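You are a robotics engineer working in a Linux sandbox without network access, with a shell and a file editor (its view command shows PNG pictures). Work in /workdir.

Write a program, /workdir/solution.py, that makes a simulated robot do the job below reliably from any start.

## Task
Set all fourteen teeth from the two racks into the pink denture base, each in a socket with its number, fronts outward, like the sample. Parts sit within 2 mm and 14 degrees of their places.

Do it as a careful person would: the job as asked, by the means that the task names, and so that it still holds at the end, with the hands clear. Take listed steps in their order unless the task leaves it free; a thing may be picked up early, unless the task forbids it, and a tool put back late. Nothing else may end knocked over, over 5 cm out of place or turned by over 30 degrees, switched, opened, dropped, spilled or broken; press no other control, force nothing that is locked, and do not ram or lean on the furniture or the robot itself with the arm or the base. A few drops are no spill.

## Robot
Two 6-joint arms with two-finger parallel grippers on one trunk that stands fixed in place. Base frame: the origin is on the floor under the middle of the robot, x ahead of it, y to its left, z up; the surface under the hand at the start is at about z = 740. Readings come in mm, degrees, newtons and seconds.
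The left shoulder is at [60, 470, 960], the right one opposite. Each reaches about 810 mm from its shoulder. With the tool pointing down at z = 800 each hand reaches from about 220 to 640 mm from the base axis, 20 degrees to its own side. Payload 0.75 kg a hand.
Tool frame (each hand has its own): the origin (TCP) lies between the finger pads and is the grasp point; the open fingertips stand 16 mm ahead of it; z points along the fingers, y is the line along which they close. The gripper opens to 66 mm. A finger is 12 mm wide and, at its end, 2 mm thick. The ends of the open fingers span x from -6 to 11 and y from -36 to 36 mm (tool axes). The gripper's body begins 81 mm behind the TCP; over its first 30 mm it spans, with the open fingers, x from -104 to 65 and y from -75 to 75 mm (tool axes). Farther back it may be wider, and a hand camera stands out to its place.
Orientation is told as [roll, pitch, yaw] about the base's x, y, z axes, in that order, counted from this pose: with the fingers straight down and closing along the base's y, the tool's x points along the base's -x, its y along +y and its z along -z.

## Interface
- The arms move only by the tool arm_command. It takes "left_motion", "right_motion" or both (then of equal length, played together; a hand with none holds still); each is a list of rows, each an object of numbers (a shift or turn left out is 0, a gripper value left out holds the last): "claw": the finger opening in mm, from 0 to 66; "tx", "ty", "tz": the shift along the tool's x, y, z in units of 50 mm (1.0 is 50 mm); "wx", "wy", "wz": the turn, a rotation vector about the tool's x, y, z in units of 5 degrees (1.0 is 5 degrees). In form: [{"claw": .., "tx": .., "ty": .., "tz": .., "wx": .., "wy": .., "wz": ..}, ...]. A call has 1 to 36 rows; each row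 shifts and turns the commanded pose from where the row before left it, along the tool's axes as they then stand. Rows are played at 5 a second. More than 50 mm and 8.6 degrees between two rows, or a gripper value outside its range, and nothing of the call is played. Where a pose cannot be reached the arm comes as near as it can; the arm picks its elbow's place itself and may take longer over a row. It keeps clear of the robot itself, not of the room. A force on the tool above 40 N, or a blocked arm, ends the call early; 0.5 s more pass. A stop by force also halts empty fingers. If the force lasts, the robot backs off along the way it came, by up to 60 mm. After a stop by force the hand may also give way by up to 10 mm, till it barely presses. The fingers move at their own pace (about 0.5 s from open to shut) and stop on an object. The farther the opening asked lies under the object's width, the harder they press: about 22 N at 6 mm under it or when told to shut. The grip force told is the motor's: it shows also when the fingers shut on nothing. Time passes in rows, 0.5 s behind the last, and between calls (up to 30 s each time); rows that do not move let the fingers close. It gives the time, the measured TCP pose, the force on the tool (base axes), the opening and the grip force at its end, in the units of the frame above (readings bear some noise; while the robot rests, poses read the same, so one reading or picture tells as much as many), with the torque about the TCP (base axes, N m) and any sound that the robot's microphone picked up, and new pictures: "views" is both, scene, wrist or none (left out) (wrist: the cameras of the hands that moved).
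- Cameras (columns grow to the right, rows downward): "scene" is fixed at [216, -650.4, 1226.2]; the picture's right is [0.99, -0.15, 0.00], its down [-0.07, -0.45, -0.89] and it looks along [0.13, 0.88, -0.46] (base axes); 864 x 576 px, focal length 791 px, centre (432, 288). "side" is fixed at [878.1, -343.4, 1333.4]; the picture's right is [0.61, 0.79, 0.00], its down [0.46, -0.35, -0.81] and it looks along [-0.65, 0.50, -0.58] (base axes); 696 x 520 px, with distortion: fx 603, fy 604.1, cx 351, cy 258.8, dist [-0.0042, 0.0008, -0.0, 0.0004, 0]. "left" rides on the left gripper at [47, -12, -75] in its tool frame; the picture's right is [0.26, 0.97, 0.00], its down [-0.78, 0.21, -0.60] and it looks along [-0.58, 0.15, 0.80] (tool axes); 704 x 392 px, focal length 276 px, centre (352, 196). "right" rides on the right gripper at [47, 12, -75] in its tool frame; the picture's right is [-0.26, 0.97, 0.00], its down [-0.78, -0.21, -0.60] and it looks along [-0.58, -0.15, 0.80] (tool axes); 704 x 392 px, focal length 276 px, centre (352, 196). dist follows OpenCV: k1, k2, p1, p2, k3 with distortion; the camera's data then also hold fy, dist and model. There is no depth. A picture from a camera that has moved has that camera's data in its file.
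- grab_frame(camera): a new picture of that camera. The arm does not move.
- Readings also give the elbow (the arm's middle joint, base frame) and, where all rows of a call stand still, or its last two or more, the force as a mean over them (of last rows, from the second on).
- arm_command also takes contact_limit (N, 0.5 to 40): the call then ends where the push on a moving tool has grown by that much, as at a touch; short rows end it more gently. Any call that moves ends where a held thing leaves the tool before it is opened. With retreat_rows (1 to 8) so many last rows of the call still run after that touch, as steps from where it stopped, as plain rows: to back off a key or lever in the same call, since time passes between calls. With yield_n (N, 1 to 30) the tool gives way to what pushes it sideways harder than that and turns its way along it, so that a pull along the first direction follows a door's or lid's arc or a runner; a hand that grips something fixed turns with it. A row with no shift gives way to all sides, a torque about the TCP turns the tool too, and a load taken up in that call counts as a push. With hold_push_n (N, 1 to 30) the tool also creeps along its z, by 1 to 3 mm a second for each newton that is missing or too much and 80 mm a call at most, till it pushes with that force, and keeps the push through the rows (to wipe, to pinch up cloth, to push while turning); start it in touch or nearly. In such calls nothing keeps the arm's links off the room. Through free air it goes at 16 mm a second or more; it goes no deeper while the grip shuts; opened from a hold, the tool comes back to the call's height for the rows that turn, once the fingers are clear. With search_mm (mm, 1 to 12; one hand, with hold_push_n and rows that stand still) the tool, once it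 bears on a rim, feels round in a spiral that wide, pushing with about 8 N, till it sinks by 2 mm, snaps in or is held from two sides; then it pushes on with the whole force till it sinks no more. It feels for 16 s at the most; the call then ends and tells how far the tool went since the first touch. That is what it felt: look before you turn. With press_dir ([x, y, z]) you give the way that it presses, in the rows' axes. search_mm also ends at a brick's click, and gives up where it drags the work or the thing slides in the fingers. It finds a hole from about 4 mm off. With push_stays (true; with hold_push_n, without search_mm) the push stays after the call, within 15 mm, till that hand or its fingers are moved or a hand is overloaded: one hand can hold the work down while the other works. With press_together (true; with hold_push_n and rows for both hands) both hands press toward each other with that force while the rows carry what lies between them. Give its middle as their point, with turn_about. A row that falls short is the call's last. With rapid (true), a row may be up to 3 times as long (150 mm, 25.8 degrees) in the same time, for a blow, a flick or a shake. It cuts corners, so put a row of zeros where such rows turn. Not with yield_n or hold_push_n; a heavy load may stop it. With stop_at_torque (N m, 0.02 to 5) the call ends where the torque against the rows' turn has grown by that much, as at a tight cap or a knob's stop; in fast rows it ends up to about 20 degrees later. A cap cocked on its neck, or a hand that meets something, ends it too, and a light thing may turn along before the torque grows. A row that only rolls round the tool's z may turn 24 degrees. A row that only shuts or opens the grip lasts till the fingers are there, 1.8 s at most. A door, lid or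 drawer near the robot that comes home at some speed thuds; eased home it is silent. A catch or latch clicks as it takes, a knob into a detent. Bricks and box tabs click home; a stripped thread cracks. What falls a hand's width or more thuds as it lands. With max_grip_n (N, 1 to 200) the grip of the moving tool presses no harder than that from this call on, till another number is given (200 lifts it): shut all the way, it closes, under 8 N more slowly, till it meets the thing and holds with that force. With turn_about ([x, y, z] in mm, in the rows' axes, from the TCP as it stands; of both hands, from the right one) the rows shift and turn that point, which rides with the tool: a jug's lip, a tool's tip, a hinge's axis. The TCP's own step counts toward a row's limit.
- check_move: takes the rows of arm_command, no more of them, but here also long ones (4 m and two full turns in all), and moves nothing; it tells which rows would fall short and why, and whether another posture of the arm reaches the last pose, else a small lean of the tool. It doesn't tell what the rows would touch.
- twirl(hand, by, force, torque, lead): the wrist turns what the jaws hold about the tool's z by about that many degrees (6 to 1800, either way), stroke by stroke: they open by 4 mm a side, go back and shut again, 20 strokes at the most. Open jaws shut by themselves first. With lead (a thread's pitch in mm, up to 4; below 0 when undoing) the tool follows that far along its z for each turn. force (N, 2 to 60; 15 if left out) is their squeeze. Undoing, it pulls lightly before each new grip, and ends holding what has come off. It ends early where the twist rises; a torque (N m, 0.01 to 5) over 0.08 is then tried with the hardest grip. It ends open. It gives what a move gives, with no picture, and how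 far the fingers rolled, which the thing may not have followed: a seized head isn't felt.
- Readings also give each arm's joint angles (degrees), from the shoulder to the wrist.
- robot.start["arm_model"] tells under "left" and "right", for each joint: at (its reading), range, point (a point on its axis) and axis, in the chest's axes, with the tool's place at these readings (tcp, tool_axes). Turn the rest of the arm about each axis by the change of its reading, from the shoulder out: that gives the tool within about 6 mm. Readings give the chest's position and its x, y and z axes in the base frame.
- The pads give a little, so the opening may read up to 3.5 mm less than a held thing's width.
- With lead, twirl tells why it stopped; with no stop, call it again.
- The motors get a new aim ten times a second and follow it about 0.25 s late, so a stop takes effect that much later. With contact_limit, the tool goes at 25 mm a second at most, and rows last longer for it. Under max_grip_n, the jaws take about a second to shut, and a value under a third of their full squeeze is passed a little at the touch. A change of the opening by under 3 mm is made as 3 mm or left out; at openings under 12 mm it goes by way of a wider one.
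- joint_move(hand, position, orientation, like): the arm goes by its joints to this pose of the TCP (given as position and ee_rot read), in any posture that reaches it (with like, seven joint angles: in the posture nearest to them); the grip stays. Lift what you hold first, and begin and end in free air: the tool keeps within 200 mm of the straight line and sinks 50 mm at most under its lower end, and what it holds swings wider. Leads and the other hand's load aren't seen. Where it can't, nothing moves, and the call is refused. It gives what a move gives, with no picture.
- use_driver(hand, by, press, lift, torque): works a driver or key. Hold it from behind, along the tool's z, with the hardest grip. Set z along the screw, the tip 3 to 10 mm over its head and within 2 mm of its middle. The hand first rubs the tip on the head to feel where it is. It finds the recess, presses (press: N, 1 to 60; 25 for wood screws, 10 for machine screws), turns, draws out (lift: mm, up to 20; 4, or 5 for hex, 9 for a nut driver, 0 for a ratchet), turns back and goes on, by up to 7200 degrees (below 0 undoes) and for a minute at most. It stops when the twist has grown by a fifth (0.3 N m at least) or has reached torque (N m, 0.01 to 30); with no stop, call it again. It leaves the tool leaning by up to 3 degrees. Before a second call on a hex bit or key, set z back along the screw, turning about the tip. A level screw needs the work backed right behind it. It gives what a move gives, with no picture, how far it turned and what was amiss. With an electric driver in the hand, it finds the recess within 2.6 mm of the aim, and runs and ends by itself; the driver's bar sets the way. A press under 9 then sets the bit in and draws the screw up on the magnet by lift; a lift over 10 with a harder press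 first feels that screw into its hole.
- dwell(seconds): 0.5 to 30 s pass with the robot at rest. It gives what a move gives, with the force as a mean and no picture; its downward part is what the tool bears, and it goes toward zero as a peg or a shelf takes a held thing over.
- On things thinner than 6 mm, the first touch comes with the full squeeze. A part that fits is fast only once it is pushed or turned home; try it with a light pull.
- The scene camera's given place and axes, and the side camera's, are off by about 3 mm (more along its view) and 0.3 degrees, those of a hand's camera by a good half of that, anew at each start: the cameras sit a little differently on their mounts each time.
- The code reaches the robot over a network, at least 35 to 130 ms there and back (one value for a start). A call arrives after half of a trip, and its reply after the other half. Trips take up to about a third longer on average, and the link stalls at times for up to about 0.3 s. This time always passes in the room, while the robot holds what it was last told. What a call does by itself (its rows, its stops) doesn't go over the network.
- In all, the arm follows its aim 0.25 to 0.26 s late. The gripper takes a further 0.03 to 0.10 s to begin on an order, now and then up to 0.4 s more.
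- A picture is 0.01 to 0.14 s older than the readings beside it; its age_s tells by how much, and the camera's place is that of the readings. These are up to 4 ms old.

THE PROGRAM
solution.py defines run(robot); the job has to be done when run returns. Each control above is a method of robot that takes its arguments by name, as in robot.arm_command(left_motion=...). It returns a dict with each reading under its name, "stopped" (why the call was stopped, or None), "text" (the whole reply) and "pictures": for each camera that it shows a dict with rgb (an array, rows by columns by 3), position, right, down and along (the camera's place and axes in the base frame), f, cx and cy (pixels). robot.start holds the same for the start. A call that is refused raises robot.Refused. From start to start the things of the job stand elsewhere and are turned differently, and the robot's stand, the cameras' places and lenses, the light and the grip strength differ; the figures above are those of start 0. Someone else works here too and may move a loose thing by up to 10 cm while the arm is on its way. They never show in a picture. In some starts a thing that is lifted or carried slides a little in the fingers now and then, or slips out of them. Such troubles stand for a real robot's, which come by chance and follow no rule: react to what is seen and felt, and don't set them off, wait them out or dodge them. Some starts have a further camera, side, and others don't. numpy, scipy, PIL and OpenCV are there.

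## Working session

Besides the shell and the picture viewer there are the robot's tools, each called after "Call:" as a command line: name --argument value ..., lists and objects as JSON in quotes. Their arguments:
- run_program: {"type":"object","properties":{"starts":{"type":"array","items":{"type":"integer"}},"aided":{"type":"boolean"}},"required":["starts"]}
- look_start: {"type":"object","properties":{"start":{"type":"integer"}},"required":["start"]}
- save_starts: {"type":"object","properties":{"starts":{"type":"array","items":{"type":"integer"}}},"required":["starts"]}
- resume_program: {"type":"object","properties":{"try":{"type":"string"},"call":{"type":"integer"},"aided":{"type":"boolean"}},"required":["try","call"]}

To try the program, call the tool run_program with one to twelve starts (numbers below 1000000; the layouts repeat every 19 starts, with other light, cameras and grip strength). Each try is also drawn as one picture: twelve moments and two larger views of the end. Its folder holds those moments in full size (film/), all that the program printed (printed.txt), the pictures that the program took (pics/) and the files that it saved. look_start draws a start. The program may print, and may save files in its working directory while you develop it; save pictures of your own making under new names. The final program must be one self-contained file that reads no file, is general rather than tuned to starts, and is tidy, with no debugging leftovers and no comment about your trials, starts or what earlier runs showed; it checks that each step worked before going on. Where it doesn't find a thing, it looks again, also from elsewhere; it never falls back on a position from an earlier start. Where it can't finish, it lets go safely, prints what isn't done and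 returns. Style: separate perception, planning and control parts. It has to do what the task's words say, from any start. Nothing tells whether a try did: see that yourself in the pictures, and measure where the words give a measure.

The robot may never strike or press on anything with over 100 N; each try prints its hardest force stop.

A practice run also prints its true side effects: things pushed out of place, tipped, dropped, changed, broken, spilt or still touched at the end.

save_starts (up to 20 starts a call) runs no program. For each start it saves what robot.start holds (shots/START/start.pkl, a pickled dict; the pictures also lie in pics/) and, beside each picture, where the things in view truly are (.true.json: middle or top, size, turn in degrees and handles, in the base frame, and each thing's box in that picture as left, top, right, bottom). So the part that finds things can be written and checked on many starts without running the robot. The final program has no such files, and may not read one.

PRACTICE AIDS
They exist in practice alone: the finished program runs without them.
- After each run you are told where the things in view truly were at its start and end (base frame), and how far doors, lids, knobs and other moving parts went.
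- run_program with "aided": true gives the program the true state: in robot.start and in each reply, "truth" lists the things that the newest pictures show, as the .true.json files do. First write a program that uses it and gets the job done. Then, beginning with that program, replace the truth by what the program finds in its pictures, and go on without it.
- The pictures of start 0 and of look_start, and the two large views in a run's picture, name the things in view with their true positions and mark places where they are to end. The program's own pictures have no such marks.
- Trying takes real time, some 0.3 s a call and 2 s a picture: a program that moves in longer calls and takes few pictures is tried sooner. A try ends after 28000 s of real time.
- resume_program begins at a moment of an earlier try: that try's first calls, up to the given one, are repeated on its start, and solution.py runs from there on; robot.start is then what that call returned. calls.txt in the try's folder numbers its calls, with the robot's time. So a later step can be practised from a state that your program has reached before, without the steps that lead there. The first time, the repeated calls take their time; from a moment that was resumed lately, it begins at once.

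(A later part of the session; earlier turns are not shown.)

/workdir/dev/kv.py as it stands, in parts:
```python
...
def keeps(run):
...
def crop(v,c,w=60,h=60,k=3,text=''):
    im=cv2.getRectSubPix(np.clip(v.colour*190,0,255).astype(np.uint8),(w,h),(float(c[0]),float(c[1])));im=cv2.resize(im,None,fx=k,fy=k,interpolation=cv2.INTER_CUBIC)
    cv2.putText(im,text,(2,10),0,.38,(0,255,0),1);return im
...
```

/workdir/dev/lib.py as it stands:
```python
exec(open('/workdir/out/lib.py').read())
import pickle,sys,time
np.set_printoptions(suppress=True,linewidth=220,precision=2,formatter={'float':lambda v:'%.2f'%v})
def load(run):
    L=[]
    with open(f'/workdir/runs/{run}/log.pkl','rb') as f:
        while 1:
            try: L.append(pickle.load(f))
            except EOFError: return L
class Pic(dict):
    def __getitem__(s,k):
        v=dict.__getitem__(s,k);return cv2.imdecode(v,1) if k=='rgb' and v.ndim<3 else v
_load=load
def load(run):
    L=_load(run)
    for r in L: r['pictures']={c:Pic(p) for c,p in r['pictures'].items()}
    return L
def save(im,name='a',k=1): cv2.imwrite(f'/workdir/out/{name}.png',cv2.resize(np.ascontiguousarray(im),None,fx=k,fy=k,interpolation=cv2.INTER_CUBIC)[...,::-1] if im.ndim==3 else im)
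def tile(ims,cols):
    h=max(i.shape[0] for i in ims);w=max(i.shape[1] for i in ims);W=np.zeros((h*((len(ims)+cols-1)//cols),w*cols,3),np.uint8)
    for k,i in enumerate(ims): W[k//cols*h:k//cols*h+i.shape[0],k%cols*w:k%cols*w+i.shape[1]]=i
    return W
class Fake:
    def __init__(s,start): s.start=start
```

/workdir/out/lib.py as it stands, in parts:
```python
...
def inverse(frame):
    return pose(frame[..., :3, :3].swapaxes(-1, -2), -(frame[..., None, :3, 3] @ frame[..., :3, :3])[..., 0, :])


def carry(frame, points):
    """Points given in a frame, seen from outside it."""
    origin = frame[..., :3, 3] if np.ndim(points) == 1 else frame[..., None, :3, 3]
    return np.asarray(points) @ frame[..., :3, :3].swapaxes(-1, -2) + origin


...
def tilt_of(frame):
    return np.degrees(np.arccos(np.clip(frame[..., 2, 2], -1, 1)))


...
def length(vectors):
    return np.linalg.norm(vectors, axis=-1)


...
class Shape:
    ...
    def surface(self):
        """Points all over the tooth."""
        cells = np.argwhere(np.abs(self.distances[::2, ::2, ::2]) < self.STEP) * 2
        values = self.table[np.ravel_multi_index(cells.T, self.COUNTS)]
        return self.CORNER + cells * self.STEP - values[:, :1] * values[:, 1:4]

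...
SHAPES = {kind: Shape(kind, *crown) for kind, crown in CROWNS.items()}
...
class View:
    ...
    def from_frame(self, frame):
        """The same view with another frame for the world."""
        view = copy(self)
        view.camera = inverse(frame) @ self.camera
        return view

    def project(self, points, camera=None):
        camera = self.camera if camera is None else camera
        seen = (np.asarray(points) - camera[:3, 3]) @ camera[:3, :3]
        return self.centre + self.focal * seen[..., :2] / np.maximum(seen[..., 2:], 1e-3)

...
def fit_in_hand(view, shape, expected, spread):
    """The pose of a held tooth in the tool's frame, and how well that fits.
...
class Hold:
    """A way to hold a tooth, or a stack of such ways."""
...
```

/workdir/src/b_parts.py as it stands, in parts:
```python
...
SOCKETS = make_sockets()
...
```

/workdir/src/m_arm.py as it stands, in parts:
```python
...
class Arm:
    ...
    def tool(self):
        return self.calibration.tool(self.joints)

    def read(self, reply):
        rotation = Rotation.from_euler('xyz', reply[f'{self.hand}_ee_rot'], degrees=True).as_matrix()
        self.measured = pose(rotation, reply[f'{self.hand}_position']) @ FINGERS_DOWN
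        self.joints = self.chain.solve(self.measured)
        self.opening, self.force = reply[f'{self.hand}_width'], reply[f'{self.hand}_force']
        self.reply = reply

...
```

View /workdir/runs/014_start3/film.png

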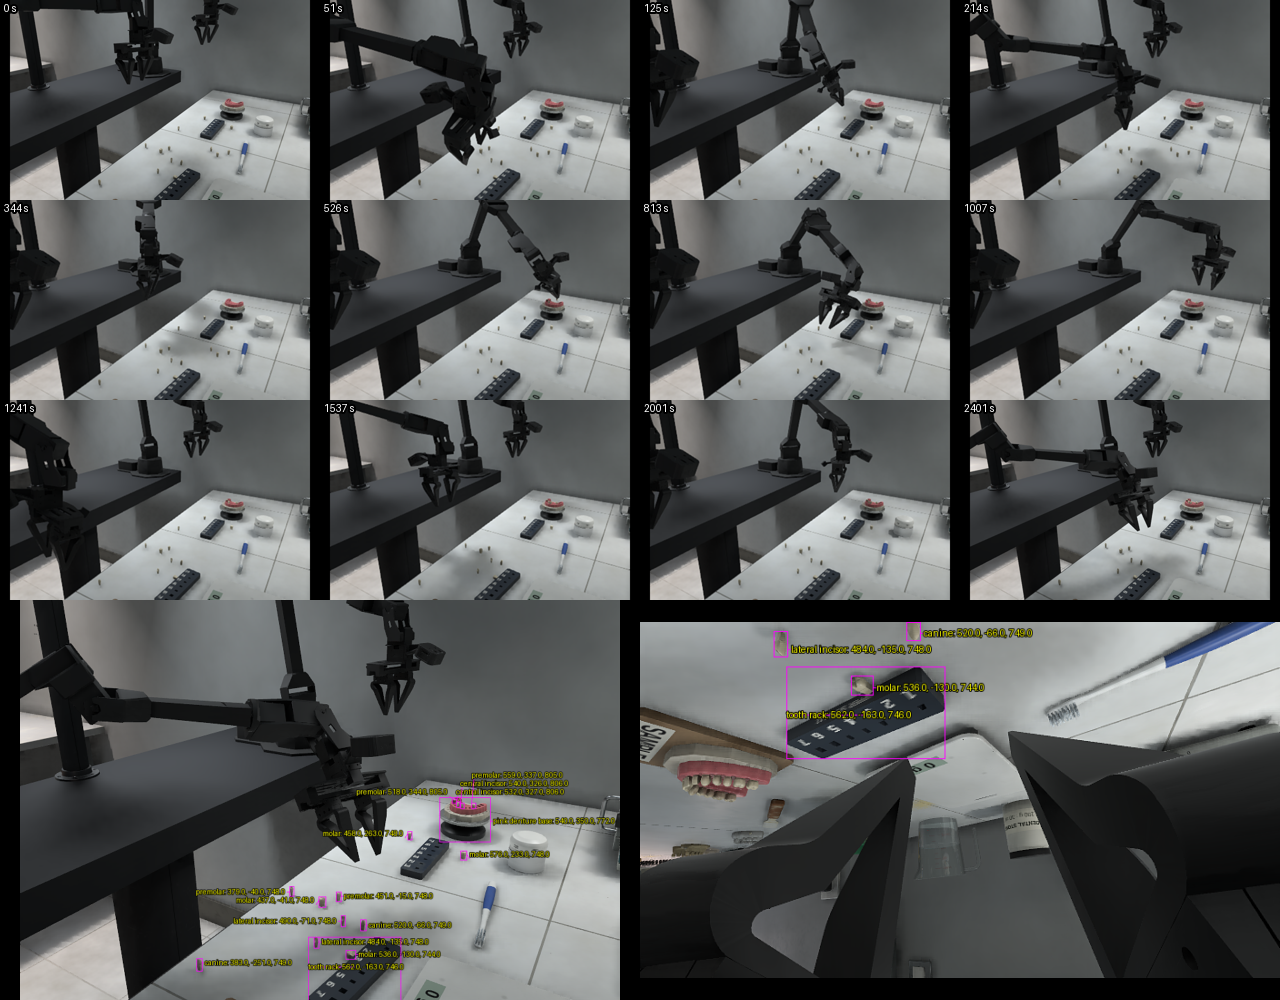

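```bash
cd /workdir; cat dev/sm.sh; f(){ awk -v a=$2 -v b=$3 '{n=substr($1,2)+0} n>=a&&n<=b' runs/014_start$1/out.txt | cut -c1-175; }; f 11 296 365;  echo; f 11 915 1189 | grep -vE "  sink|confirm|in hand|settled|gripped|free|examined" | head -120
```

```text
#!/bin/bash
# sm.sh run from to : condensed log
awk -v a=${2:-0} -v b=${3:-99999} '{n=substr($1,2)+0; if ($1 ~ /^#/ && n>=a && n<=b) print}' /workdir/runs/$1/out.txt | grep -v ' circle \|   sink \| free 0.[0-2]\| hover 0.[3-9]\| sight \| STOP \|confirm u 0.[01]\|settled \[0.[0-9] 0' | sed -E 's/ t[0-9]+ / /; s/ \(the readings.*//; s/stopped in row//; s/ incisor//; s/\| TRUE/|/; s/the force on the tool passed its limit at//' | cut -c1-${W:-150}
#296 t665 sight 0.91 0.54 [-0.6 -1.2 0.0 0.0 0.0 -0.0]
#296 t665 seats 2 [('2 right', '1.00', 1), ('3 right', '1.00', 2)]
#296 t665 inspected | TRUE lateral d[-1.4 0.8 -0.1] yaw -70 tilt 0
#296 t665 ----- molar [424.4 -115.4 747.7] for 7 left left lean 39 skew 0  w 9.8
#298 t670 confirm u 0.13 [1.8 0.2 0.0 0.0 0.0 1.2]
#304 t678 settled [0.3 0.3 -0.5]
#305 t678 confirm u 0.13 [-0.0 -0.5 0.0 0.0 0.0 1.2]
#306 t679 gripped 8.6 8.6 8.6
#307 t681 in hand u 0.12 [-0.1 0.4 -0.0 2.5 2.4 0.2] tip [0.3 0.2 -0.4] w 8.6 tilt 3 | TRUE molar d[-0.5 -3.0 -0.2] yaw 139 tilt 1
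#308 t684 in hand u 0.05 [0.0 0.1 -0.5 -2.3 -1.8 -0.2] tip [-0.1 0.3 -0.2] w 8.6 tilt 40 | TRUE molar d[1.6 -5.8 0.6] yaw -178 tilt 39
#308 t684 sight 0.92 0.67 [0.4 0.7 -0.0 -0.0 0.0 -0.1]
#308 t684 free 0.00
#310 t689 sight 0.90 0.36 [-0.0 -0.2 0.0 0.0 0.0 0.1]
#313 t693   sink 10.7 10.7 F-0.8
#314 t694   sink 4.7 0.0 F7.2
#315 t694   sink 4.7 -3.0 F8.9
#315 t694 sunk [0.9 -0.6 4.7] -> [0.4 0.5 -1.3] room 6.8 6.8 8.4
#319 t699   sink 11.7 11.7 F-1.3
#320 t700   sink 4.6 0.0 F6.5
#321 t701   sink 4.5 -3.0 F8.7
#321 t701 sunk [0.8 -1.2 5.7] -> [-0.2 -0.1 -1.5] room 6.8 6.8 8.6
#323 t704   sink 10.7 10.7 F-0.2
#324 t705   sink 4.3 0.0 F8.1
#325 t706   sink 4.3 -3.0 F9.7
#325 t706 sunk [0.8 -1.9 4.7] -> [0.0 -1.1 -1.7] room 6.8 6.8 8.6
#336 t719   sink 9.0 9.0 F-0.4
#337 t720   sink 4.4 0.0 F5.9
#338 t721   sink 4.4 -3.0 F8.8
#338 t721 sunk [-0.4 0.1 3.0] -> [-0.5 0.7 -1.6] room 6.8 6.8 8.6
#340 t724 in hand u 0.08 [-0.5 0.0 -0.2 1.0 3.0 -1.0] tip [0.1 -0.2 -0.8] w 8.6 tilt 43 | TRUE molar d[1.9 -5.3 0.7] yaw -145 tilt 41
#340 t724 sight 0.94 0.62 [-0.2 0.2 -0.0 -0.0 0.0 0.0]
#340 t724 free 0.00
#342 t729 sight 0.88 0.32 [0.3 -0.1 0.0 -0.0 0.0 -0.4]
#354 t743   sink 10.9 10.9 F-1.6
#355 t744   sink 4.7 0.0 F6.2
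#356 t745   sink 1.7 -3.0 F4.6
#357 t746   sink 1.1 -4.7 F6.7
#357 t746 sunk [0.6 -1.0 4.9] -> [0.7 1.2 -4.9] room 6.1 6.1 8.4
#358 t747 letting go [0.5 1.2 -4.7]
#362 t752 sight 0.91 0.54 [-0.1 -0.2 0.0 0.0 0.0 0.3]
#363 t755 sight 0.87 0.48 [-0.3 0.7 -0.0 0.0 0.0 0.4]
#363 t755 seats 2 [('7 left', '0.90', 2)]
#363 t755 inspected | TRUE molar d[1.6 -5.3 -0.1] yaw 172 tilt 0
#363 t755 ----- premolar [429.5 -15.2 747.8] for 5 right left lean 22 skew 0  w 8.2
#365 t761 confirm u 0.04 [-0.2 0.9 0.0 0.0 0.0 -0.4]

#922 t1614 sunk [0.5 -0.8 4.4] -> [-0.3 0.2 -4.9] room 4.8 4.8 6.9
#922 t1614 letting go [-0.3 0.2 -4.9]
#926 t1619 sight 0.91 0.23 [0.4 -0.7 -0.0 0.0 -0.0 0.0]
#927 t1622 sight 0.87 0.16 [-1.3 0.0 0.0 0.0 0.0 0.1]
#928 t1625 sight 0.90 0.24 [0.8 0.1 0.0 0.0 0.0 0.1]
#929 t1628 sight 0.88 0.19 [0.8 -0.4 0.0 0.0 0.0 0.0]
#929 t1628 seats 4 [('6 right', '1.00', 4), ('2 right', '0.96', 2), ('3 right', '0.97', 3), ('7 left', '0.97', 4), ('5 right', '1.00', 4), ('7 right', '1.00', 4), ('4 right', 
#930 t1631 sight 0.93 0.20 [-0.7 1.5 0.0 -0.0 -0.0 0.1]
#930 t1631 seats 5 [('6 right', '1.00', 4), ('2 right', '0.96', 2), ('3 right', '0.97', 3), ('7 left', '0.97', 5), ('5 right', '1.00', 4), ('7 right', '1.00', 5), ('4 right', 
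#931 t1634 sight 0.89 0.14 [-0.4 -0.9 0.0 0.0 -0.0 -0.1]
#931 t1634 seats 6 [('6 right', '1.00', 5), ('2 right', '0.96', 2), ('3 right', '0.97', 1.5), ('7 left', '1.00', 6), ('5 right', '1.00', 5), ('7 right', '1.00', 6), ('4 right'
#931 t1634 seats 6 [('6 right', '1.00', 5), ('2 right', '0.96', 2), ('3 right', '0.97', 1.5), ('7 left', '1.00', 6), ('5 right', '1.00', 5), ('7 right', '1.00', 6), ('4 right'
#931 t1634 SUSPECT 4 right 1.0
#931 t1634 STRAY premolar [501.6 53.7 810.4] yaw 144 tilt 101 u 0.26 lead 1.05 | TRUE premola d[-0.6 -2.7 -5.4] yaw 139 tilt 0
#931 t1634 SUSPECT 2 left 0.9537037037037037
#931 t1634 STRAY lateral incisor [497.6 91.4 805.4] yaw -123 tilt 5 u 0.19 lead 1.25 | TRUE lateral d[0.4 -6.4 -0.4] yaw -137 tilt 0
#931 t1634 SUSPECT 1 right 0.9487179487179487
#931 t1634 STRAY central incisor [489.3 75.9 806.8] yaw -92 tilt 2 u 0.16 lead 1.19 | TRUE central d[3.7 3.1 -0.8] yaw -116 tilt 0
#931 t1634 inspected | TRUE central d[3.7 3.1 0.9] yaw -116 tilt 0
#931 t1634 ----- premolar [501.6 53.7 810.4] for 4 right left lean 71 skew 0  w 8.2
#940 t1677 put down [376.0 82.0 740.0] yaw -120 tilt 0
#944 t1685 down [371.8 86.9 737.7] tilt 1.2
#949 t1696 ----- premolar [371.9 80.0 742.6] for 4 right left lean 39 skew 2  w 8.2
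#958 t1716 put down [376.0 82.0 740.0] yaw -120 tilt 0
#963 t1726 down [373.0 86.4 740.0] tilt 0.5
#968 t1737 ----- premolar [374.2 84.0 747.2] for 4 right left lean 22 skew 0  w 8.2
#976 t1756 sight 0.91 0.24 [0.1 0.3 0.0 -0.0 -0.0 -0.2]
#978 t1760 sight 0.91 0.15 [0.5 0.3 -0.0 0.0 0.0 -0.0]
#986 t1770 sunk [0.5 -0.6 4.4] -> [-0.4 -0.0 -6.0] room 5.1 5.1 6.9
#987 t1771 letting go [-0.1 -0.5 -3.8]
#991 t1776 sight 0.91 0.19 [0.2 -0.1 0.0 0.0 0.0 0.2]
#992 t1778 sight 0.90 0.14 [1.8 -1.6 0.0 0.0 -0.0 0.0]
#993 t1782 sight 0.87 0.12 [-2.2 0.8 0.0 0.0 0.0 -0.0]
#994 t1785 sight 0.90 0.12 [-0.1 0.7 0.0 0.0 -0.0 -0.2]
#994 t1785 seats 4 [('6 right', '0.98', 4), ('2 right', '0.99', -2.0), ('3 right', '0.98', 3), ('7 left', '1.00', 3), ('5 right', '0.01', -3.5), ('7 right', '0.99', 4), ('5 le
#995 t1789 sight 0.87 0.19 [0.3 -0.7 -0.0 -0.0 0.0 -0.0]
#995 t1789 seats 5 [('6 right', '0.98', 2.5), ('2 right', '0.99', -1.0), ('3 right', '0.98', 4), ('7 left', '1.00', 4), ('5 right', '0.01', -2.5), ('7 right', '0.99', 5), ('5 
#996 t1792 sight 0.92 0.18 [-0.2 0.1 0.0 -0.0 -0.0 -0.0]
#996 t1792 seats 6 [('6 right', '0.98', 3.5), ('2 right', '0.99', -1.0), ('3 right', '0.98', 4), ('7 left', '1.00', 2.5), ('5 right', '0.01', -2.5), ('7 right', '1.00', 6), ('
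#996 t1792 seats 6 [('6 right', '0.98', 3.5), ('2 right', '0.99', -1.0), ('3 right', '0.98', 4), ('7 left', '1.00', 2.5), ('5 right', '0.01', -2.5), ('7 right', '1.00', 6), ('
#996 t1792 SUSPECT 2 right 0.9908256880733946
#996 t1792 STRAY lateral incisor [491.9 69.5 805.5] yaw -82 tilt 8 u 0.36 lead 1.12 | TRUE central d[-0.9 0.5 0.5] yaw -92 tilt 0
#996 t1792 SUSPECT 5 right 0.013793103448275862
#996 t1792 SUSPECT 1 right 1.0
#996 t1792 STRAY central incisor [489.8 76.3 806.6] yaw -87 tilt 7 u 0.16 lead 1.42 | TRUE central d[3.2 2.7 -0.6] yaw -116 tilt 0
#996 t1792 inspected | TRUE central d[3.9 3.2 0.9] yaw -116 tilt 0
#996 t1792 search [513.4 74.1 804.5] ['premolar']
#1003 t1841 ----- lateral incisor [491.9 69.5 805.5] for 2 right left lean 28 skew 0 rolling w 5.9
#1020 t1873 TROUBLE the fingers did not close properly on the lateral incisor
#1024 t1880 search [490.1 68.2 805.8] ['lateral incisor']
#1029 t1894 sight 0.89 0.13 [-0.3 -0.2 0.0 -0.0 -0.0 0.2]
#1030 t1897 sight 0.89 0.27 [0.2 1.1 -0.0 0.0 0.0 0.1]
#1031 t1900 sight 0.83 0.15 [2.2 -3.1 0.0 -0.0 -0.0 0.0]
#1032 t1902 sight 0.93 0.15 [-2.0 1.6 0.0 0.0 -0.0 0.2]
#1033 t1906 sight 0.85 0.20 [-0.7 0.4 0.0 -0.0 0.0 -0.1]
#1033 t1906 seats 5 []
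#1033 t1906 STRAY lateral incisor [490.3 65.9 808.5] yaw 124 tilt 92 u 0.32 lead 1.08 | TRUE central d[0.7 4.1 -2.5] yaw -92 tilt 0
#1033 t1906 ----- lateral incisor [490.3 65.9 808.5] for 2 right left lean 50 skew 6 rolling w 5.5
#1042 t1948 TROUBLE the lateral incisor is no longer where it was
#1046 t1955 search [491.7 67.8 810.2] ['lateral incisor']
#1053 t1975 nothing at [498.0 37.8 750.2]
#1056 t1982 nothing at [483.8 51.8 750.2]
#1070 t2049 sight 0.85 0.14 [1.0 1.1 0.0 -0.0 -0.0 0.2]
#1071 t2052 sight 0.90 0.21 [-0.0 -0.2 -0.0 0.0 -0.0 -0.1]
#1072 t2055 sight 0.86 0.19 [1.1 -1.3 0.0 -0.0 -0.0 0.1]
#1073 t2058 sight 0.89 0.23 [-1.6 1.1 0.0 -0.0 0.0 0.0]
#1074 t2060 sight 0.92 0.18 [0.3 -0.8 0.0 0.0 -0.0 0.2]
#1074 t2060 seats 5 []
#1074 t2060 STRAY lateral incisor [491.3 64.7 807.7] yaw -24 tilt 69 u 0.30 lead 1.15 | TRUE lateral d[0.7 -1.7 -2.7] yaw -72 tilt 0
#1074 t2060 ----- lateral incisor [491.3 64.7 807.7] for 2 right left lean 47 skew 34 rolling w 6.0
#1084 t2103 TROUBLE the fingers did not close properly on the lateral incisor
#1088 t2110 search [493.2 63.2 806.2] ['lateral incisor']
#1095 t2130 nothing at [499.2 34.3 750.2]
#1098 t2137 nothing at [512.5 35.8 750.2]
#1101 t2144 nothing at [483.4 52.8 750.2]
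#1104 t2152 nothing at [485.6 33.0 750.2]
#1119 t2236 sight 0.89 0.24 [0.0 0.1 -0.0 -0.0 0.0 -0.1]
#1120 t2240 sight 0.86 0.14 [-0.6 0.5 0.0 -0.0 -0.0 0.1]
#1121 t2243 sight 0.90 0.28 [0.7 0.1 0.0 0.0 0.0 -0.0]
#1122 t2246 sight 0.84 0.20 [0.5 -1.3 0.0 -0.0 -0.0 -1.3]
#1123 t2248 sight 0.92 0.23 [-1.0 0.3 0.0 -0.0 -0.0 -0.0]
#1123 t2248 seats 5 []
#1123 t2248 STRAY lateral incisor [490.5 69.4 806.2] yaw -76 tilt 8 u 0.18 lead 1.78 | TRUE central d[0.5 0.6 -0.2] yaw -92 tilt 0
#1123 t2248 ----- premolar [381.3 63.9 743.0] for 5 right left lean -62 skew 6  w 8.2
#1134 t2293 put down [384.0 137.4 742.0] yaw 65 tilt 84
#1139 t2301 down [389.0 146.0 740.6] tilt 84.0
#1144 t2312 ----- premolar [387.1 143.6 743.0] for 5 right left lean 40 skew 5  w 8.2
#1154 t2335 put down [376.0 94.0 740.0] yaw -105 tilt 0
#1159 t2345 down [374.3 97.5 740.0] tilt 0.8
#1164 t2356 ----- premolar [375.4 95.7 748.1] for 5 right left lean 15 skew 0  w 8.2
#1171 t2373 sight 0.92 0.18 [1.0 0.9 -0.0 -0.0 0.0 1.4]
#1173 t2377 sight 0.92 0.18 [-1.1 -0.3 0.0 0.0 -0.0 -0.0]
#1182 t2388 sunk [0.5 -0.4 2.4] -> [-0.0 -0.1 -2.7] room 3.6 3.6 6.7
#1182 t2388 letting go [-0.0 -0.1 -2.7]
#1186 t2393 sight 0.90 0.25 [0.5 0.2 -0.0 -0.0 0.0 0.1]
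#1187 t2396 sight 0.86 0.13 [0.9 -1.0 0.0 -0.0 0.0 -1.4]
#1188 t2400 sight 0.90 0.12 [-1.7 0.9 0.0 -0.0 -0.0 1.4]
#1189 t2402 sight 0.85 0.19 [0.6 0.2 0.0 -0.0 0.0 -0.0]
#1189 t2402 seats 4 [('6 right', '0.98', 1.5), ('3 right', '1.00', 1.5), ('7 left', '0.97', 4), ('7 right', '0.98', 4), ('5 left', '1.00', 3), ('6 left', '1.00', 3), ('1 left'
#1189 t2402 inspected | TRUE premola d[-4.7 -0.3 -0.1] yaw -41 tilt 0
```

```bash
cd /workdir; export OMP_NUM_THREADS=1; cat > dev/k3.py <<'EOF'
# overlay of seated model on inspection views: k3 RUN n
exec(open('/workdir/dev/kv.py').read())
S={s.name:s for s in SOCKETS}
L,K,ch=keeps(sys.argv[1]);ims=[]
for k in K:
    if k['tag']=='inspect' and k['n'] in map(int,sys.argv[2:]):
        for lv,b in zip(k['v'],k['bases']):
            v=lv().from_frame(b);c=v.project(np.array([0,-2,0.]));w,h,z=105,80,4
            im=crop(v,c,2*w//2*1+60,h+50,3,str(v.n));W,H=w+60,h+50
            o=im.copy()
            for s in SOCKETS:
                p=(v.project(carry(s.seat,SHAPES[s.kind].surface[SHAPES[s.kind].surface[:,2]>8]))-c+[(W-1)/2,(H-1)/2]+.5)*3-.5
                cv2.polylines(o,[cv2.convexHull(np.round(p).astype(np.int32))],True,(0,255,255) if s.name in k['filled'] else (0,0,255),1)
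            ims.append(o)
save(tile(ims,3))
EOF
python3 dev/k3.py 014_start11 931
```

```text
(no output)
```

View /workdir/out/a.png

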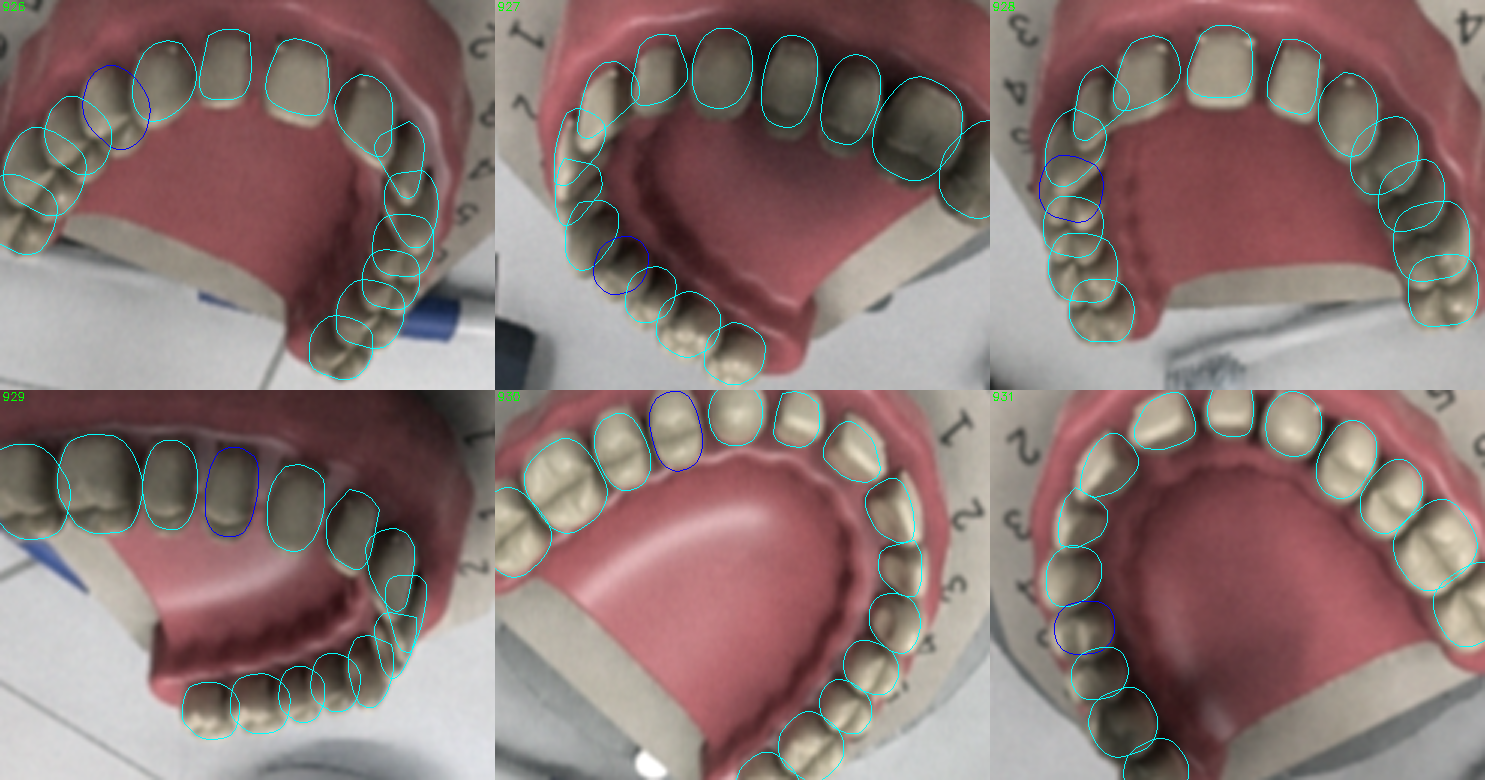

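```bash
cd /workdir; export OMP_NUM_THREADS=1; cat dev/j7.py; for s in 3 5 9 10 11 17; do echo "== $s  releases $(grep -c 'letting go' runs/014_start$s/out.txt) sunk $(grep -c ' sunk ' runs/014_start$s/out.txt)"; grep " seats " runs/014_start$s/out.txt | awk '{print $4}' | tr '\n' ' '; echo;  grep "inspected" runs/014_start$s/out.txt | sed -E 's/.*d\[(.*)\] yaw.*tilt (.*)/\1 \2/' | awk '{printf "%s/%s ", $3,$4}'; echo; done
```

```text
exec(open('/workdir/dev/kv.py').read())
S={s.name:s for s in SOCKETS};out=[]
for run in sys.argv[1:]:
  L,K,ch=keeps(run)
  for k in K:
    if k['tag']=='inspect':
      f=[S[n] for n in k['filled']];V=[]
      for v,b in zip(k['v'],k['bases']):
          v=v();B=track_base(v,levelled(b),f)
          if B is None: print('lost',run,v.n);continue
          tb=[t for t in L[v.n]['truth'] if 'base' in t['name']]
          T=[(t['name'],carry(inverse(standing(*tb[0]['centre'][:2],RIM_Z,tb[0]['yaw'])),t['centre']),t['tilt']) for t in L[v.n]['truth'] if t['name'] in SHAPES] if tb else []
          V.append(dict(p=dict(L[v.n]['pictures']['left' if v.calibration.chain.shoulder[1]>0 else 'right']),cal=v.calibration,j=v.joints,o=v.opening,B=B,n=v.n,T=[t for t in T if length(t[1][:2])<56]))
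      out.append((run,k['filled'],V))
for o in out:
    for d in o[2]: d['cal']=(d['cal'].chain.__dict__,d['cal'].nominal_mount,d['cal'].values)
pickle.dump(out,open('/workdir/out/insp.pkl','wb'))
== 3  releases 4 sunk 4
5 2 2 2 5 5 5 5 2 3 4 5 6 6 5 5 5 5 5 
0.9/0 -0.1/0 -0.1/0 0.9/0 
== 5  releases 14 sunk 14
2 2 3 2 3 2 3 2 2 3 2 2 2 2 3 4 5 6 6 2 2 3 4 5 2 3 4 5 4 
-0.1/0 0.9/0 0.9/0 0.9/0 -0.1/0 0.9/0 -0.1/0 -0.1/0 -0.1/0 -0.1/0 -0.1/0 -0.1/0 -0.1/0 -0.1/0 
== 9  releases 13 sunk 24
2 2 2 2 2 2 2 5 2 3 2 2 2 2 2 3 5 2 3 4 2 3 4 5 5 5 5 5 5 
inspected/ -0.1/0 -0.1/0 -0.1/0 0.9/0 -0.1/0 0.9/0 0.9/0 0.9/0 0.9/5 -0.1/0 -0.1/0 -0.1/0 -0.1/0 -0.1/0 
== 10  releases 13 sunk 14
2 2 2 2 2 2 2 3 4 5 6 2 2 3 2 3 4 5 6 2 3 4 5 6 6 2 3 4 5 2 3 4 5 6 5 5 5 5 5 5 5 5 5 5 5 5 5 5 5 5 5 
-0.1/0 -0.1/0 -0.1/0 -0.1/0 -0.1/0 -0.1/0 0.9/0 -0.1/0 0.9/0 -0.1/0 0.9/0 -0.1/0 0.9/0 
== 11  releases 16 sunk 30
2 2 2 2 2 2 2 2 2 3 4 5 2 2 2 3 2 2 4 5 6 6 4 5 6 6 5 5 5 4 
-0.1/0 -0.1/0 -0.1/0 -0.1/0 -0.1/0 -0.1/0 0.9/0 -0.1/1 -0.1/0 -0.1/0 -0.1/0 0.9/0 0.9/0 0.9/0 0.9/0 0.9/0 -0.1/0 
== 17  releases 14 sunk 18
2 2 3 2 2 2 2 3 4 2 3 2 3 2 2 2 3 4 5 2 3 4 5 2 3 4 5 6 
-0.1/1 -0.1/0 -0.1/0 0.9/0 -0.1/0 0.9/0 -0.1/0 -0.1/0 -0.1/0 -0.1/0 -0.1/0 -0.1/0 0.9/0 0.9/0 
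```

```bash
cd /workdir; f(){ awk -v a=$2 -v b=$3 '{n=substr($1,2)+0} n>=a&&n<=b' runs/014_start$1/out.txt | cut -c1-175; }; f 9 374 436 | grep -v "sight\|free"; echo ...; f 9 556 580| grep -v "sight\|free"; echo ...; f 9 696 713; echo; f 17 355 380
```

```text
#374 t784 examined central incisor [395.6 -32.1 748.9] yaw -117 tilt 0 3 u 0.06 lead 2.25 dz -1.0 | TRUE central d[6.4 0.1 0.1] yaw -118 tilt 0
#374 t784 ----- lateral incisor [534.8 121.3 748.1] for 2 left left lean 15 skew 0 rolling w 5.9
#378 t798 confirm u 0.15 [-0.5 0.3 -0.0 0.0 0.0 -0.1]
#382 t803 settled [-0.1 0.5 -0.3]
#383 t803 confirm u 0.09 [-0.2 0.0 0.0 0.0 0.0 -0.4]
#384 t804 gripped 4.5 4.7 4.7
#385 t806 in hand u 0.11 [-0.2 0.1 -0.2 6.4 10.7 1.8] tip [1.7 -0.5 -0.9] w 4.5 tilt 11 | TRUE lateral d[6.0 -2.0 -0.2] yaw 68 tilt 0
#385 t806 put down [390.0 202.0 740.0] yaw 0 tilt 0
#387 t812   sink 5.4 5.4 F-1.1
#388 t812   sink -0.4 0.0 F5.1
#389 t814   sink -0.4 -1.2 F7.3
#390 t814   sink -0.5 -2.4 F8.3
#391 t816 down [386.8 203.2 739.3] tilt 0.9
#396 t827 examined lateral incisor [394.5 195.9 742.1] yaw -177 tilt 84 3 u 0.14 lead 1.44 dz -8.3 | TRUE lateral d[7.5 -1.9 -0.1] yaw -140 tilt 84
#396 t827 ----- lateral incisor [394.5 195.9 742.1] for 2 left left lean 42 skew 5 rolling w 5.2
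#398 t840 confirm u 0.20 [-1.0 0.3 -0.0 0.0 0.0 -0.3]
#400 t843   sink 5.3 5.3 F-0.9
#401 t844   sink 1.8 0.0 F7.1
#402 t845   sink 1.8 -1.8 F8.7
#402 t845 settled [1.0 -0.4 1.3]
#403 t845 confirm u 0.18 [-0.1 0.0 -0.0 0.0 0.0 -0.2]
#404 t846 gripped 0.0 2.8 4.0
#404 t846 TROUBLE the fingers did not close properly on the lateral incisor
#408 t853 search [395.3 195.6 745.2] ['lateral incisor']
#415 t874 nothing at [549.9 39.1 750.2]
#420 t887 seats 5 []
#436 t924 ----- central incisor [395.6 -32.1 748.9] for 1 right left lean 15 skew 0  w 7.1
...
#560 t1104   sink 8.4 8.4 F-1.3
#561 t1105   sink 5.3 0.0 F2.3
#562 t1106   sink 5.2 -3.0 F9.2
#562 t1106 sunk [0.1 0.0 2.4] -> [1.0 -1.4 -0.8] room 5.9 5.9 7.0
#564 t1110 in hand u 0.13 [0.4 -0.0 -0.0 1.7 3.1 -7.8] tip [0.8 -0.8 0.1] w 7.0 tilt 18 | TRUE premola d[6.2 0.6 0.2] yaw -105 tilt 39
#564 t1110 put down [382.0 122.0 740.0] yaw 180 tilt 0
#566 t1115   sink 6.1 6.1 F0.8
#567 t1116   sink -0.7 0.0 F5.1
#568 t1117   sink -0.7 -1.2 F6.7
#569 t1118   sink -0.7 -2.4 F5.9
#570 t1119 down [382.8 124.4 740.9] tilt 0.7
#575 t1131 examined premolar [382.9 123.2 742.5] yaw 171 tilt 81 3 u 0.11 lead 2.69 dz -7.7 | TRUE premola d[6.1 -2.2 -0.5] yaw 172 tilt 81
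#577 t1147 seats 2 []
#577 t1147 inspected | TRUE canine d[5.6 -1.1 0.9] yaw 132 tilt 5
#577 t1147 ----- premolar [382.9 123.2 742.5] for 4 left left lean 81 skew 1  w 8.2
#579 t1154 confirm u 0.07 [0.3 -0.3 0.0 0.0 0.0 -0.0]
...
#696 t1341 sight 0.91 0.39 [0.9 -0.2 0.0 0.0 0.0 0.2]
#696 t1341 seats 3 [('6 right', '1.00', 3), ('5 right', '1.00', 2)]
#696 t1341 inspected | TRUE premola d[6.3 -1.5 -0.1] yaw -104 tilt 0
#696 t1341 ----- premolar [389.7 -87.6 747.8] for 4 right left lean 22 skew 0  w 8.2
#698 t1346 confirm u 0.09 [1.0 1.0 0.0 0.0 0.0 -0.8]
#709 STOP stopped in row 3 (left hand): the force on the tool passed its limit at 40 N (the readings are from after the stop); the commanded pose is now the measured one []
#709 t1361 TROUBLE the left arm stopped: stopped in row 3 (left hand): the force on the tool passed its limit at 40 N (the readings are from after the stop); the commanded pos
#713 t1368 search [399.7 -100.1 804.4] ['lateral incisor']

#355 t767 sight 0.86 0.69 [-0.1 -0.1 -0.0 -0.0 -0.0 0.1]
#355 t767 seats 2 [('4 right', '0.53', 1), ('1 left', '1.00', 0), ('2 left', '0.99', 2)]
#355 t767 inspected | TRUE lateral d[1.7 0.6 -0.1] yaw 151 tilt 0
#355 t767 ----- canine [425.6 -106.0 748.8] for 3 left left lean 44 skew 0  w 6.5
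#357 t772 confirm u 0.12 [1.3 -1.1 0.0 0.0 0.0 1.4]
#363 t780 settled [0.2 0.0 0.2]
#364 t780 confirm u 0.12 [0.1 -1.3 -0.0 0.0 0.0 -3.5]
#365 t782 gripped 5.0 5.2 5.3
#366 t783 in hand u 0.09 [0.1 0.4 -0.1 -0.0 6.1 -1.7] tip [1.1 0.1 -0.9] w 5.0 tilt 6 | TRUE canine d[2.1 2.8 -0.5] yaw -1 tilt 1
#366 t783 put down [450.0 232.0 740.0] yaw 0 tilt 0
#368 t790   sink 3.4 3.4 F-2.0
#369 t790   sink 0.3 0.0 F6.0
#370 t791   sink 0.3 -1.2 F10.0
#371 t792 down [446.5 232.2 739.9] tilt 1.1
#376 t804 examined canine [447.2 225.5 744.0] yaw 12 tilt 84 3 u 0.27 lead 1.09 dz -7.8 | TRUE canine d[2.8 -0.5 -1.0] yaw 14 tilt 83
#377 t819 examined canine [447.8 225.9 743.7] yaw 6 tilt 83 4 u 0.20 lead 1.21 dz -7.8 | TRUE canine d[2.2 -0.9 -0.7] yaw 14 tilt 83
#378 t833 examined canine [447.5 225.6 743.9] yaw 6 tilt 83 5 u 0.19 lead 1.23 dz -7.8 | TRUE canine d[2.5 -0.6 -0.9] yaw 14 tilt 83
#379 t849 examined canine [447.7 225.7 743.9] yaw 8 tilt 83 6 u 0.17 lead 1.33 dz -7.7 | TRUE canine d[2.3 -0.7 -0.9] yaw 14 tilt 83
#379 t849 ----- canine [447.7 225.7 743.9] for 3 left left lean -41 skew 7  w 6.6
```

```bash
cd /workdir; export OMP_NUM_THREADS=1; cat > dev/k4.py <<'EOF'
# first in-hand measurement after a standing pick: tight vs loose fits against the true tilt
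exec(open('/workdir/dev/kv.py').read())
out=[]
for run in sys.argv[1:]:
    L,K,ch=keeps(run)
    for a,k in zip(K,K[1:]):
        if k['tag']=='hand' and a['tag']=='confirm' and tilt_of(a['m'].frame)<5:
            v=k['v'][0]();m=k['m'];p=carry(v.tool@m.frame,(0,0,m.shape.height/2))
            T=[t for t in k['truth'] if t['name']==m.shape.kind and length(t['centre']-p)<20]
            if not T: continue
            t=min(T,key=lambda t:length(t['centre']-p));h=Hold(m.shape,inverse(m.expected),0)
            tight,u0=fit_in_hand(v,m.shape,m.expected,(0.7,0.3,0.25,1.5,1.5,4));loose,u1=fit_in_hand(v,m.shape,m.expected,(0.8,0.35,0.25,8,10,6))
            r=(run[4:],k['n'],m.shape.kind[:7],round(float(h.lean)),round(float(h.skew)),int(h.rolling),t['tilt'],round(float(tilt_of(v.tool@m.expected)),1),round(float(tilt_of(v.tool@tight.frame)),1),round(float(tilt_of(v.tool@loose.frame)),1),round(u0,3),round(u1/u0,2),loose.change[3:].round(0).tolist())
            out.append(r)
pickle.dump(out,open('/workdir/out/k4_%s.pkl'%sys.argv[1],'wb'))
EOF
python3 dev/k4.py 014_start11 014_start9 014_start5 014_start3 013_start2 013_start4 & python3 dev/k4.py 014_start17 014_start10 013_start6 013_start7 013_start12; wait
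python3 - <<'EOF'
import pickle,numpy as np
R=pickle.load(open('/workdir/out/k4_014_start11.pkl','rb'))+pickle.load(open('/workdir/out/k4_014_start17.pkl','rb'))
print(len(R))
for roll in (0,1):
    r=[x for x in R if x[5]==roll];print('rolling',roll,len(r),'true tilt hist',np.histogram([x[6] for x in r],[0,1.5,2.5,4.5,7.5,12,90])[0],'loose',np.histogram([x[9] for x in r],[0,1.5,2.5,4.5,7.5,12,90])[0])
for x in sorted(R,key=lambda x:-x[6]):
    if x[6]>2 or x[9]>6.5: print(x)
EOF
```

```text
158
rolling 0 121 true tilt hist [89 16 14  2  0  0] loose [44 23 38 10  4  2]
rolling 1 37 true tilt hist [19  4  4  9  1  0] loose [ 8  3 11 11  4  0]
('start10', 280, 'canine', 8, 2, 1, 8, 0.2, 6.5, 8.4, np.float32(0.043), np.float32(0.64), [-8.0, -0.0, 3.0])
('start11', 280, 'canine', 15, 2, 1, 7, 0.1, 5.9, 6.4, np.float32(0.033), np.float32(0.77), [4.0, 0.0, -5.0])
('start10', 414, 'canine', 8, 1, 1, 7, 0.3, 6.0, 6.7, np.float32(0.057), np.float32(0.86), [5.0, -0.0, -4.0])
('start12', 247, 'canine', 34, 1, 1, 7, 0.3, 7.4, 8.9, np.float32(0.084), np.float32(1.06), [6.0, 4.0, -6.0])
('start11', 257, 'canine', 15, 2, 1, 6, 0.3, 5.9, 6.9, np.float32(0.05), np.float32(0.85), [9.0, 0.0, -0.0])
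('start2', 358, 'canine', 15, 0, 1, 6, 0.1, 4.7, 5.0, np.float32(0.051), np.float32(0.9), [5.0, 1.0, -2.0])
('start9', 194, 'premola', 39, 1, 0, 5, 0.3, 2.4, 10.8, np.float32(0.102), np.float32(0.81), [-3.0, 10.0, 2.0])
('start9', 260, 'canine', 27, 2, 1, 5, 0.3, 4.3, 4.5, np.float32(0.027), np.float32(0.96), [-1.0, -1.0, 4.0])
('start5', 266, 'canine', 13, 0, 1, 5, 0.2, 4.3, 5.3, np.float32(0.032), np.float32(0.82), [-5.0, -0.0, 2.0])
('start2', 177, 'premola', 15, 1, 0, 5, 0.2, 2.7, 3.0, np.float32(0.058), np.float32(0.95), [2.0, 0.0, -2.0])
('start17', 407, 'canine', 22, 1, 1, 5, 0.1, 5.5, 8.6, np.float32(0.132), np.float32(0.74), [1.0, 8.0, 5.0])
('start6', 159, 'canine', 8, 1, 1, 5, 0.1, 3.8, 4.5, np.float32(0.032), np.float32(0.89), [-3.0, 0.0, 3.0])
('start11', 760, 'central', 8, 0, 0, 4, 0.1, 2.2, 3.6, np.float32(0.061), np.float32(0.88), [5.0, 1.0, 0.0])
('start5', 203, 'central', 22, 1, 1, 4, 0.3, 3.8, 3.9, np.float32(0.046), np.float32(0.94), [1.0, 2.0, 6.0])
('start5', 346, 'premola', 15, 0, 0, 4, 0.4, 1.9, 2.5, np.float32(0.04), np.float32(0.92), [-1.0, 1.0, 3.0])
('start4', 367, 'lateral', 15, 12, 0, 4, 0.4, 3.5, 3.4, np.float32(0.087), np.float32(0.77), [6.0, -1.0, 1.0])
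('start6', 464, 'central', 8, 2, 0, 4, 0.4, 3.7, 3.9, np.float32(0.091), np.float32(0.92), [2.0, -0.0, -4.0])
('start7', 145, 'premola', 14, 1, 0, 4, 0.2, 3.3, 5.3, np.float32(0.11), np.float32(0.89), [-5.0, 3.0, 1.0])
('start7', 296, 'lateral', 8, 0, 0, 4, 0.1, 4.4, 5.3, np.float32(0.08), np.float32(0.92), [3.0, 1.0, -5.0])
('start12', 442, 'canine', 22, 1, 0, 4, 0.3, 3.8, 4.1, np.float32(0.037), np.float32(0.87), [5.0, 0.0, -2.0])
('start11', 381, 'premola', 23, 2, 0, 3, 0.3, 3.2, 3.6, np.float32(0.046), np.float32(0.95), [-1.0, -1.0, 4.0])
('start2', 220, 'premola', 15, 1, 0, 3, 0.3, 2.8, 5.2, np.float32(0.086), np.float32(0.93), [-2.0, 3.0, 3.0])
('start2', 301, 'central', 22, 1, 1, 3, 0.4, 2.4, 5.4, np.float32(0.08), np.float32(0.87), [-1.0, 5.0, -2.0])
('start4', 549, 'premola', 15, 2, 0, 3, 0.3, 2.6, 2.8, np.float32(0.055), np.float32(0.91), [1.0, 2.0, -3.0])
('start17', 148, 'central', 9, 1, 0, 3, 0.2, 1.6, 3.4, np.float32(0.064), np.float32(1.06), [-5.0, 1.0, -1.0])
('start17', 660, 'central', 39, 15, 1, 3, 0.3, 5.4, 4.8, np.float32(0.082), np.float32(0.98), [4.0, 1.0, -3.0])
('start10', 199, 'premola', 14, 0, 0, 3, 0.4, 2.0, 3.2, np.float32(0.062), np.float32(0.95), [4.0, 2.0, 2.0])
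('start6', 378, 'canine', 38, 16, 1, 3, 0.2, 2.5, 3.7, np.float32(0.065), np.float32(0.92), [-2.0, 3.0, 2.0])
('start7', 352, 'central', 8, 1, 0, 3, 0.2, 2.3, 4.2, np.float32(0.128), np.float32(1.0), [-5.0, 3.0, -2.0])
('start7', 439, 'premola', 8, 2, 0, 3, 0.2, 2.6, 4.8, np.float32(0.092), np.float32(0.96), [-6.0, 1.0, -2.0])
('start2', 128, 'central', 39, 1, 0, 2, 0.3, 3.6, 8.3, np.float32(0.104), np.float32(0.72), [1.0, 8.0, -3.0])
('start17', 114, 'premola', 39, 1, 0, 1, 0.1, 1.4, 8.2, np.float32(0.086), np.float32(0.88), [-0.0, 8.0, -3.0])
('start9', 385, 'lateral', 15, 0, 1, 0, 0.1, 1.1, 11.4, np.float32(0.079), np.float32(1.46), [6.0, 11.0, 2.0])
('start9', 513, 'premola', -18, 1, 0, 0, 0.1, 2.6, 19.6, np.float32(0.159), np.float32(0.75), [20.0, -0.0, -3.0])
('start7', 118, 'molar', -9, 0, 0, 0, 0.2, 1.1, 14.5, np.float32(0.087), np.float32(0.95), [15.0, 1.0, -2.0])
('start12', 146, 'molar', -26, 0, 0, 0, 0.4, 2.5, 9.0, np.float32(0.146), np.float32(0.91), [-9.0, 3.0, 1.0])
```

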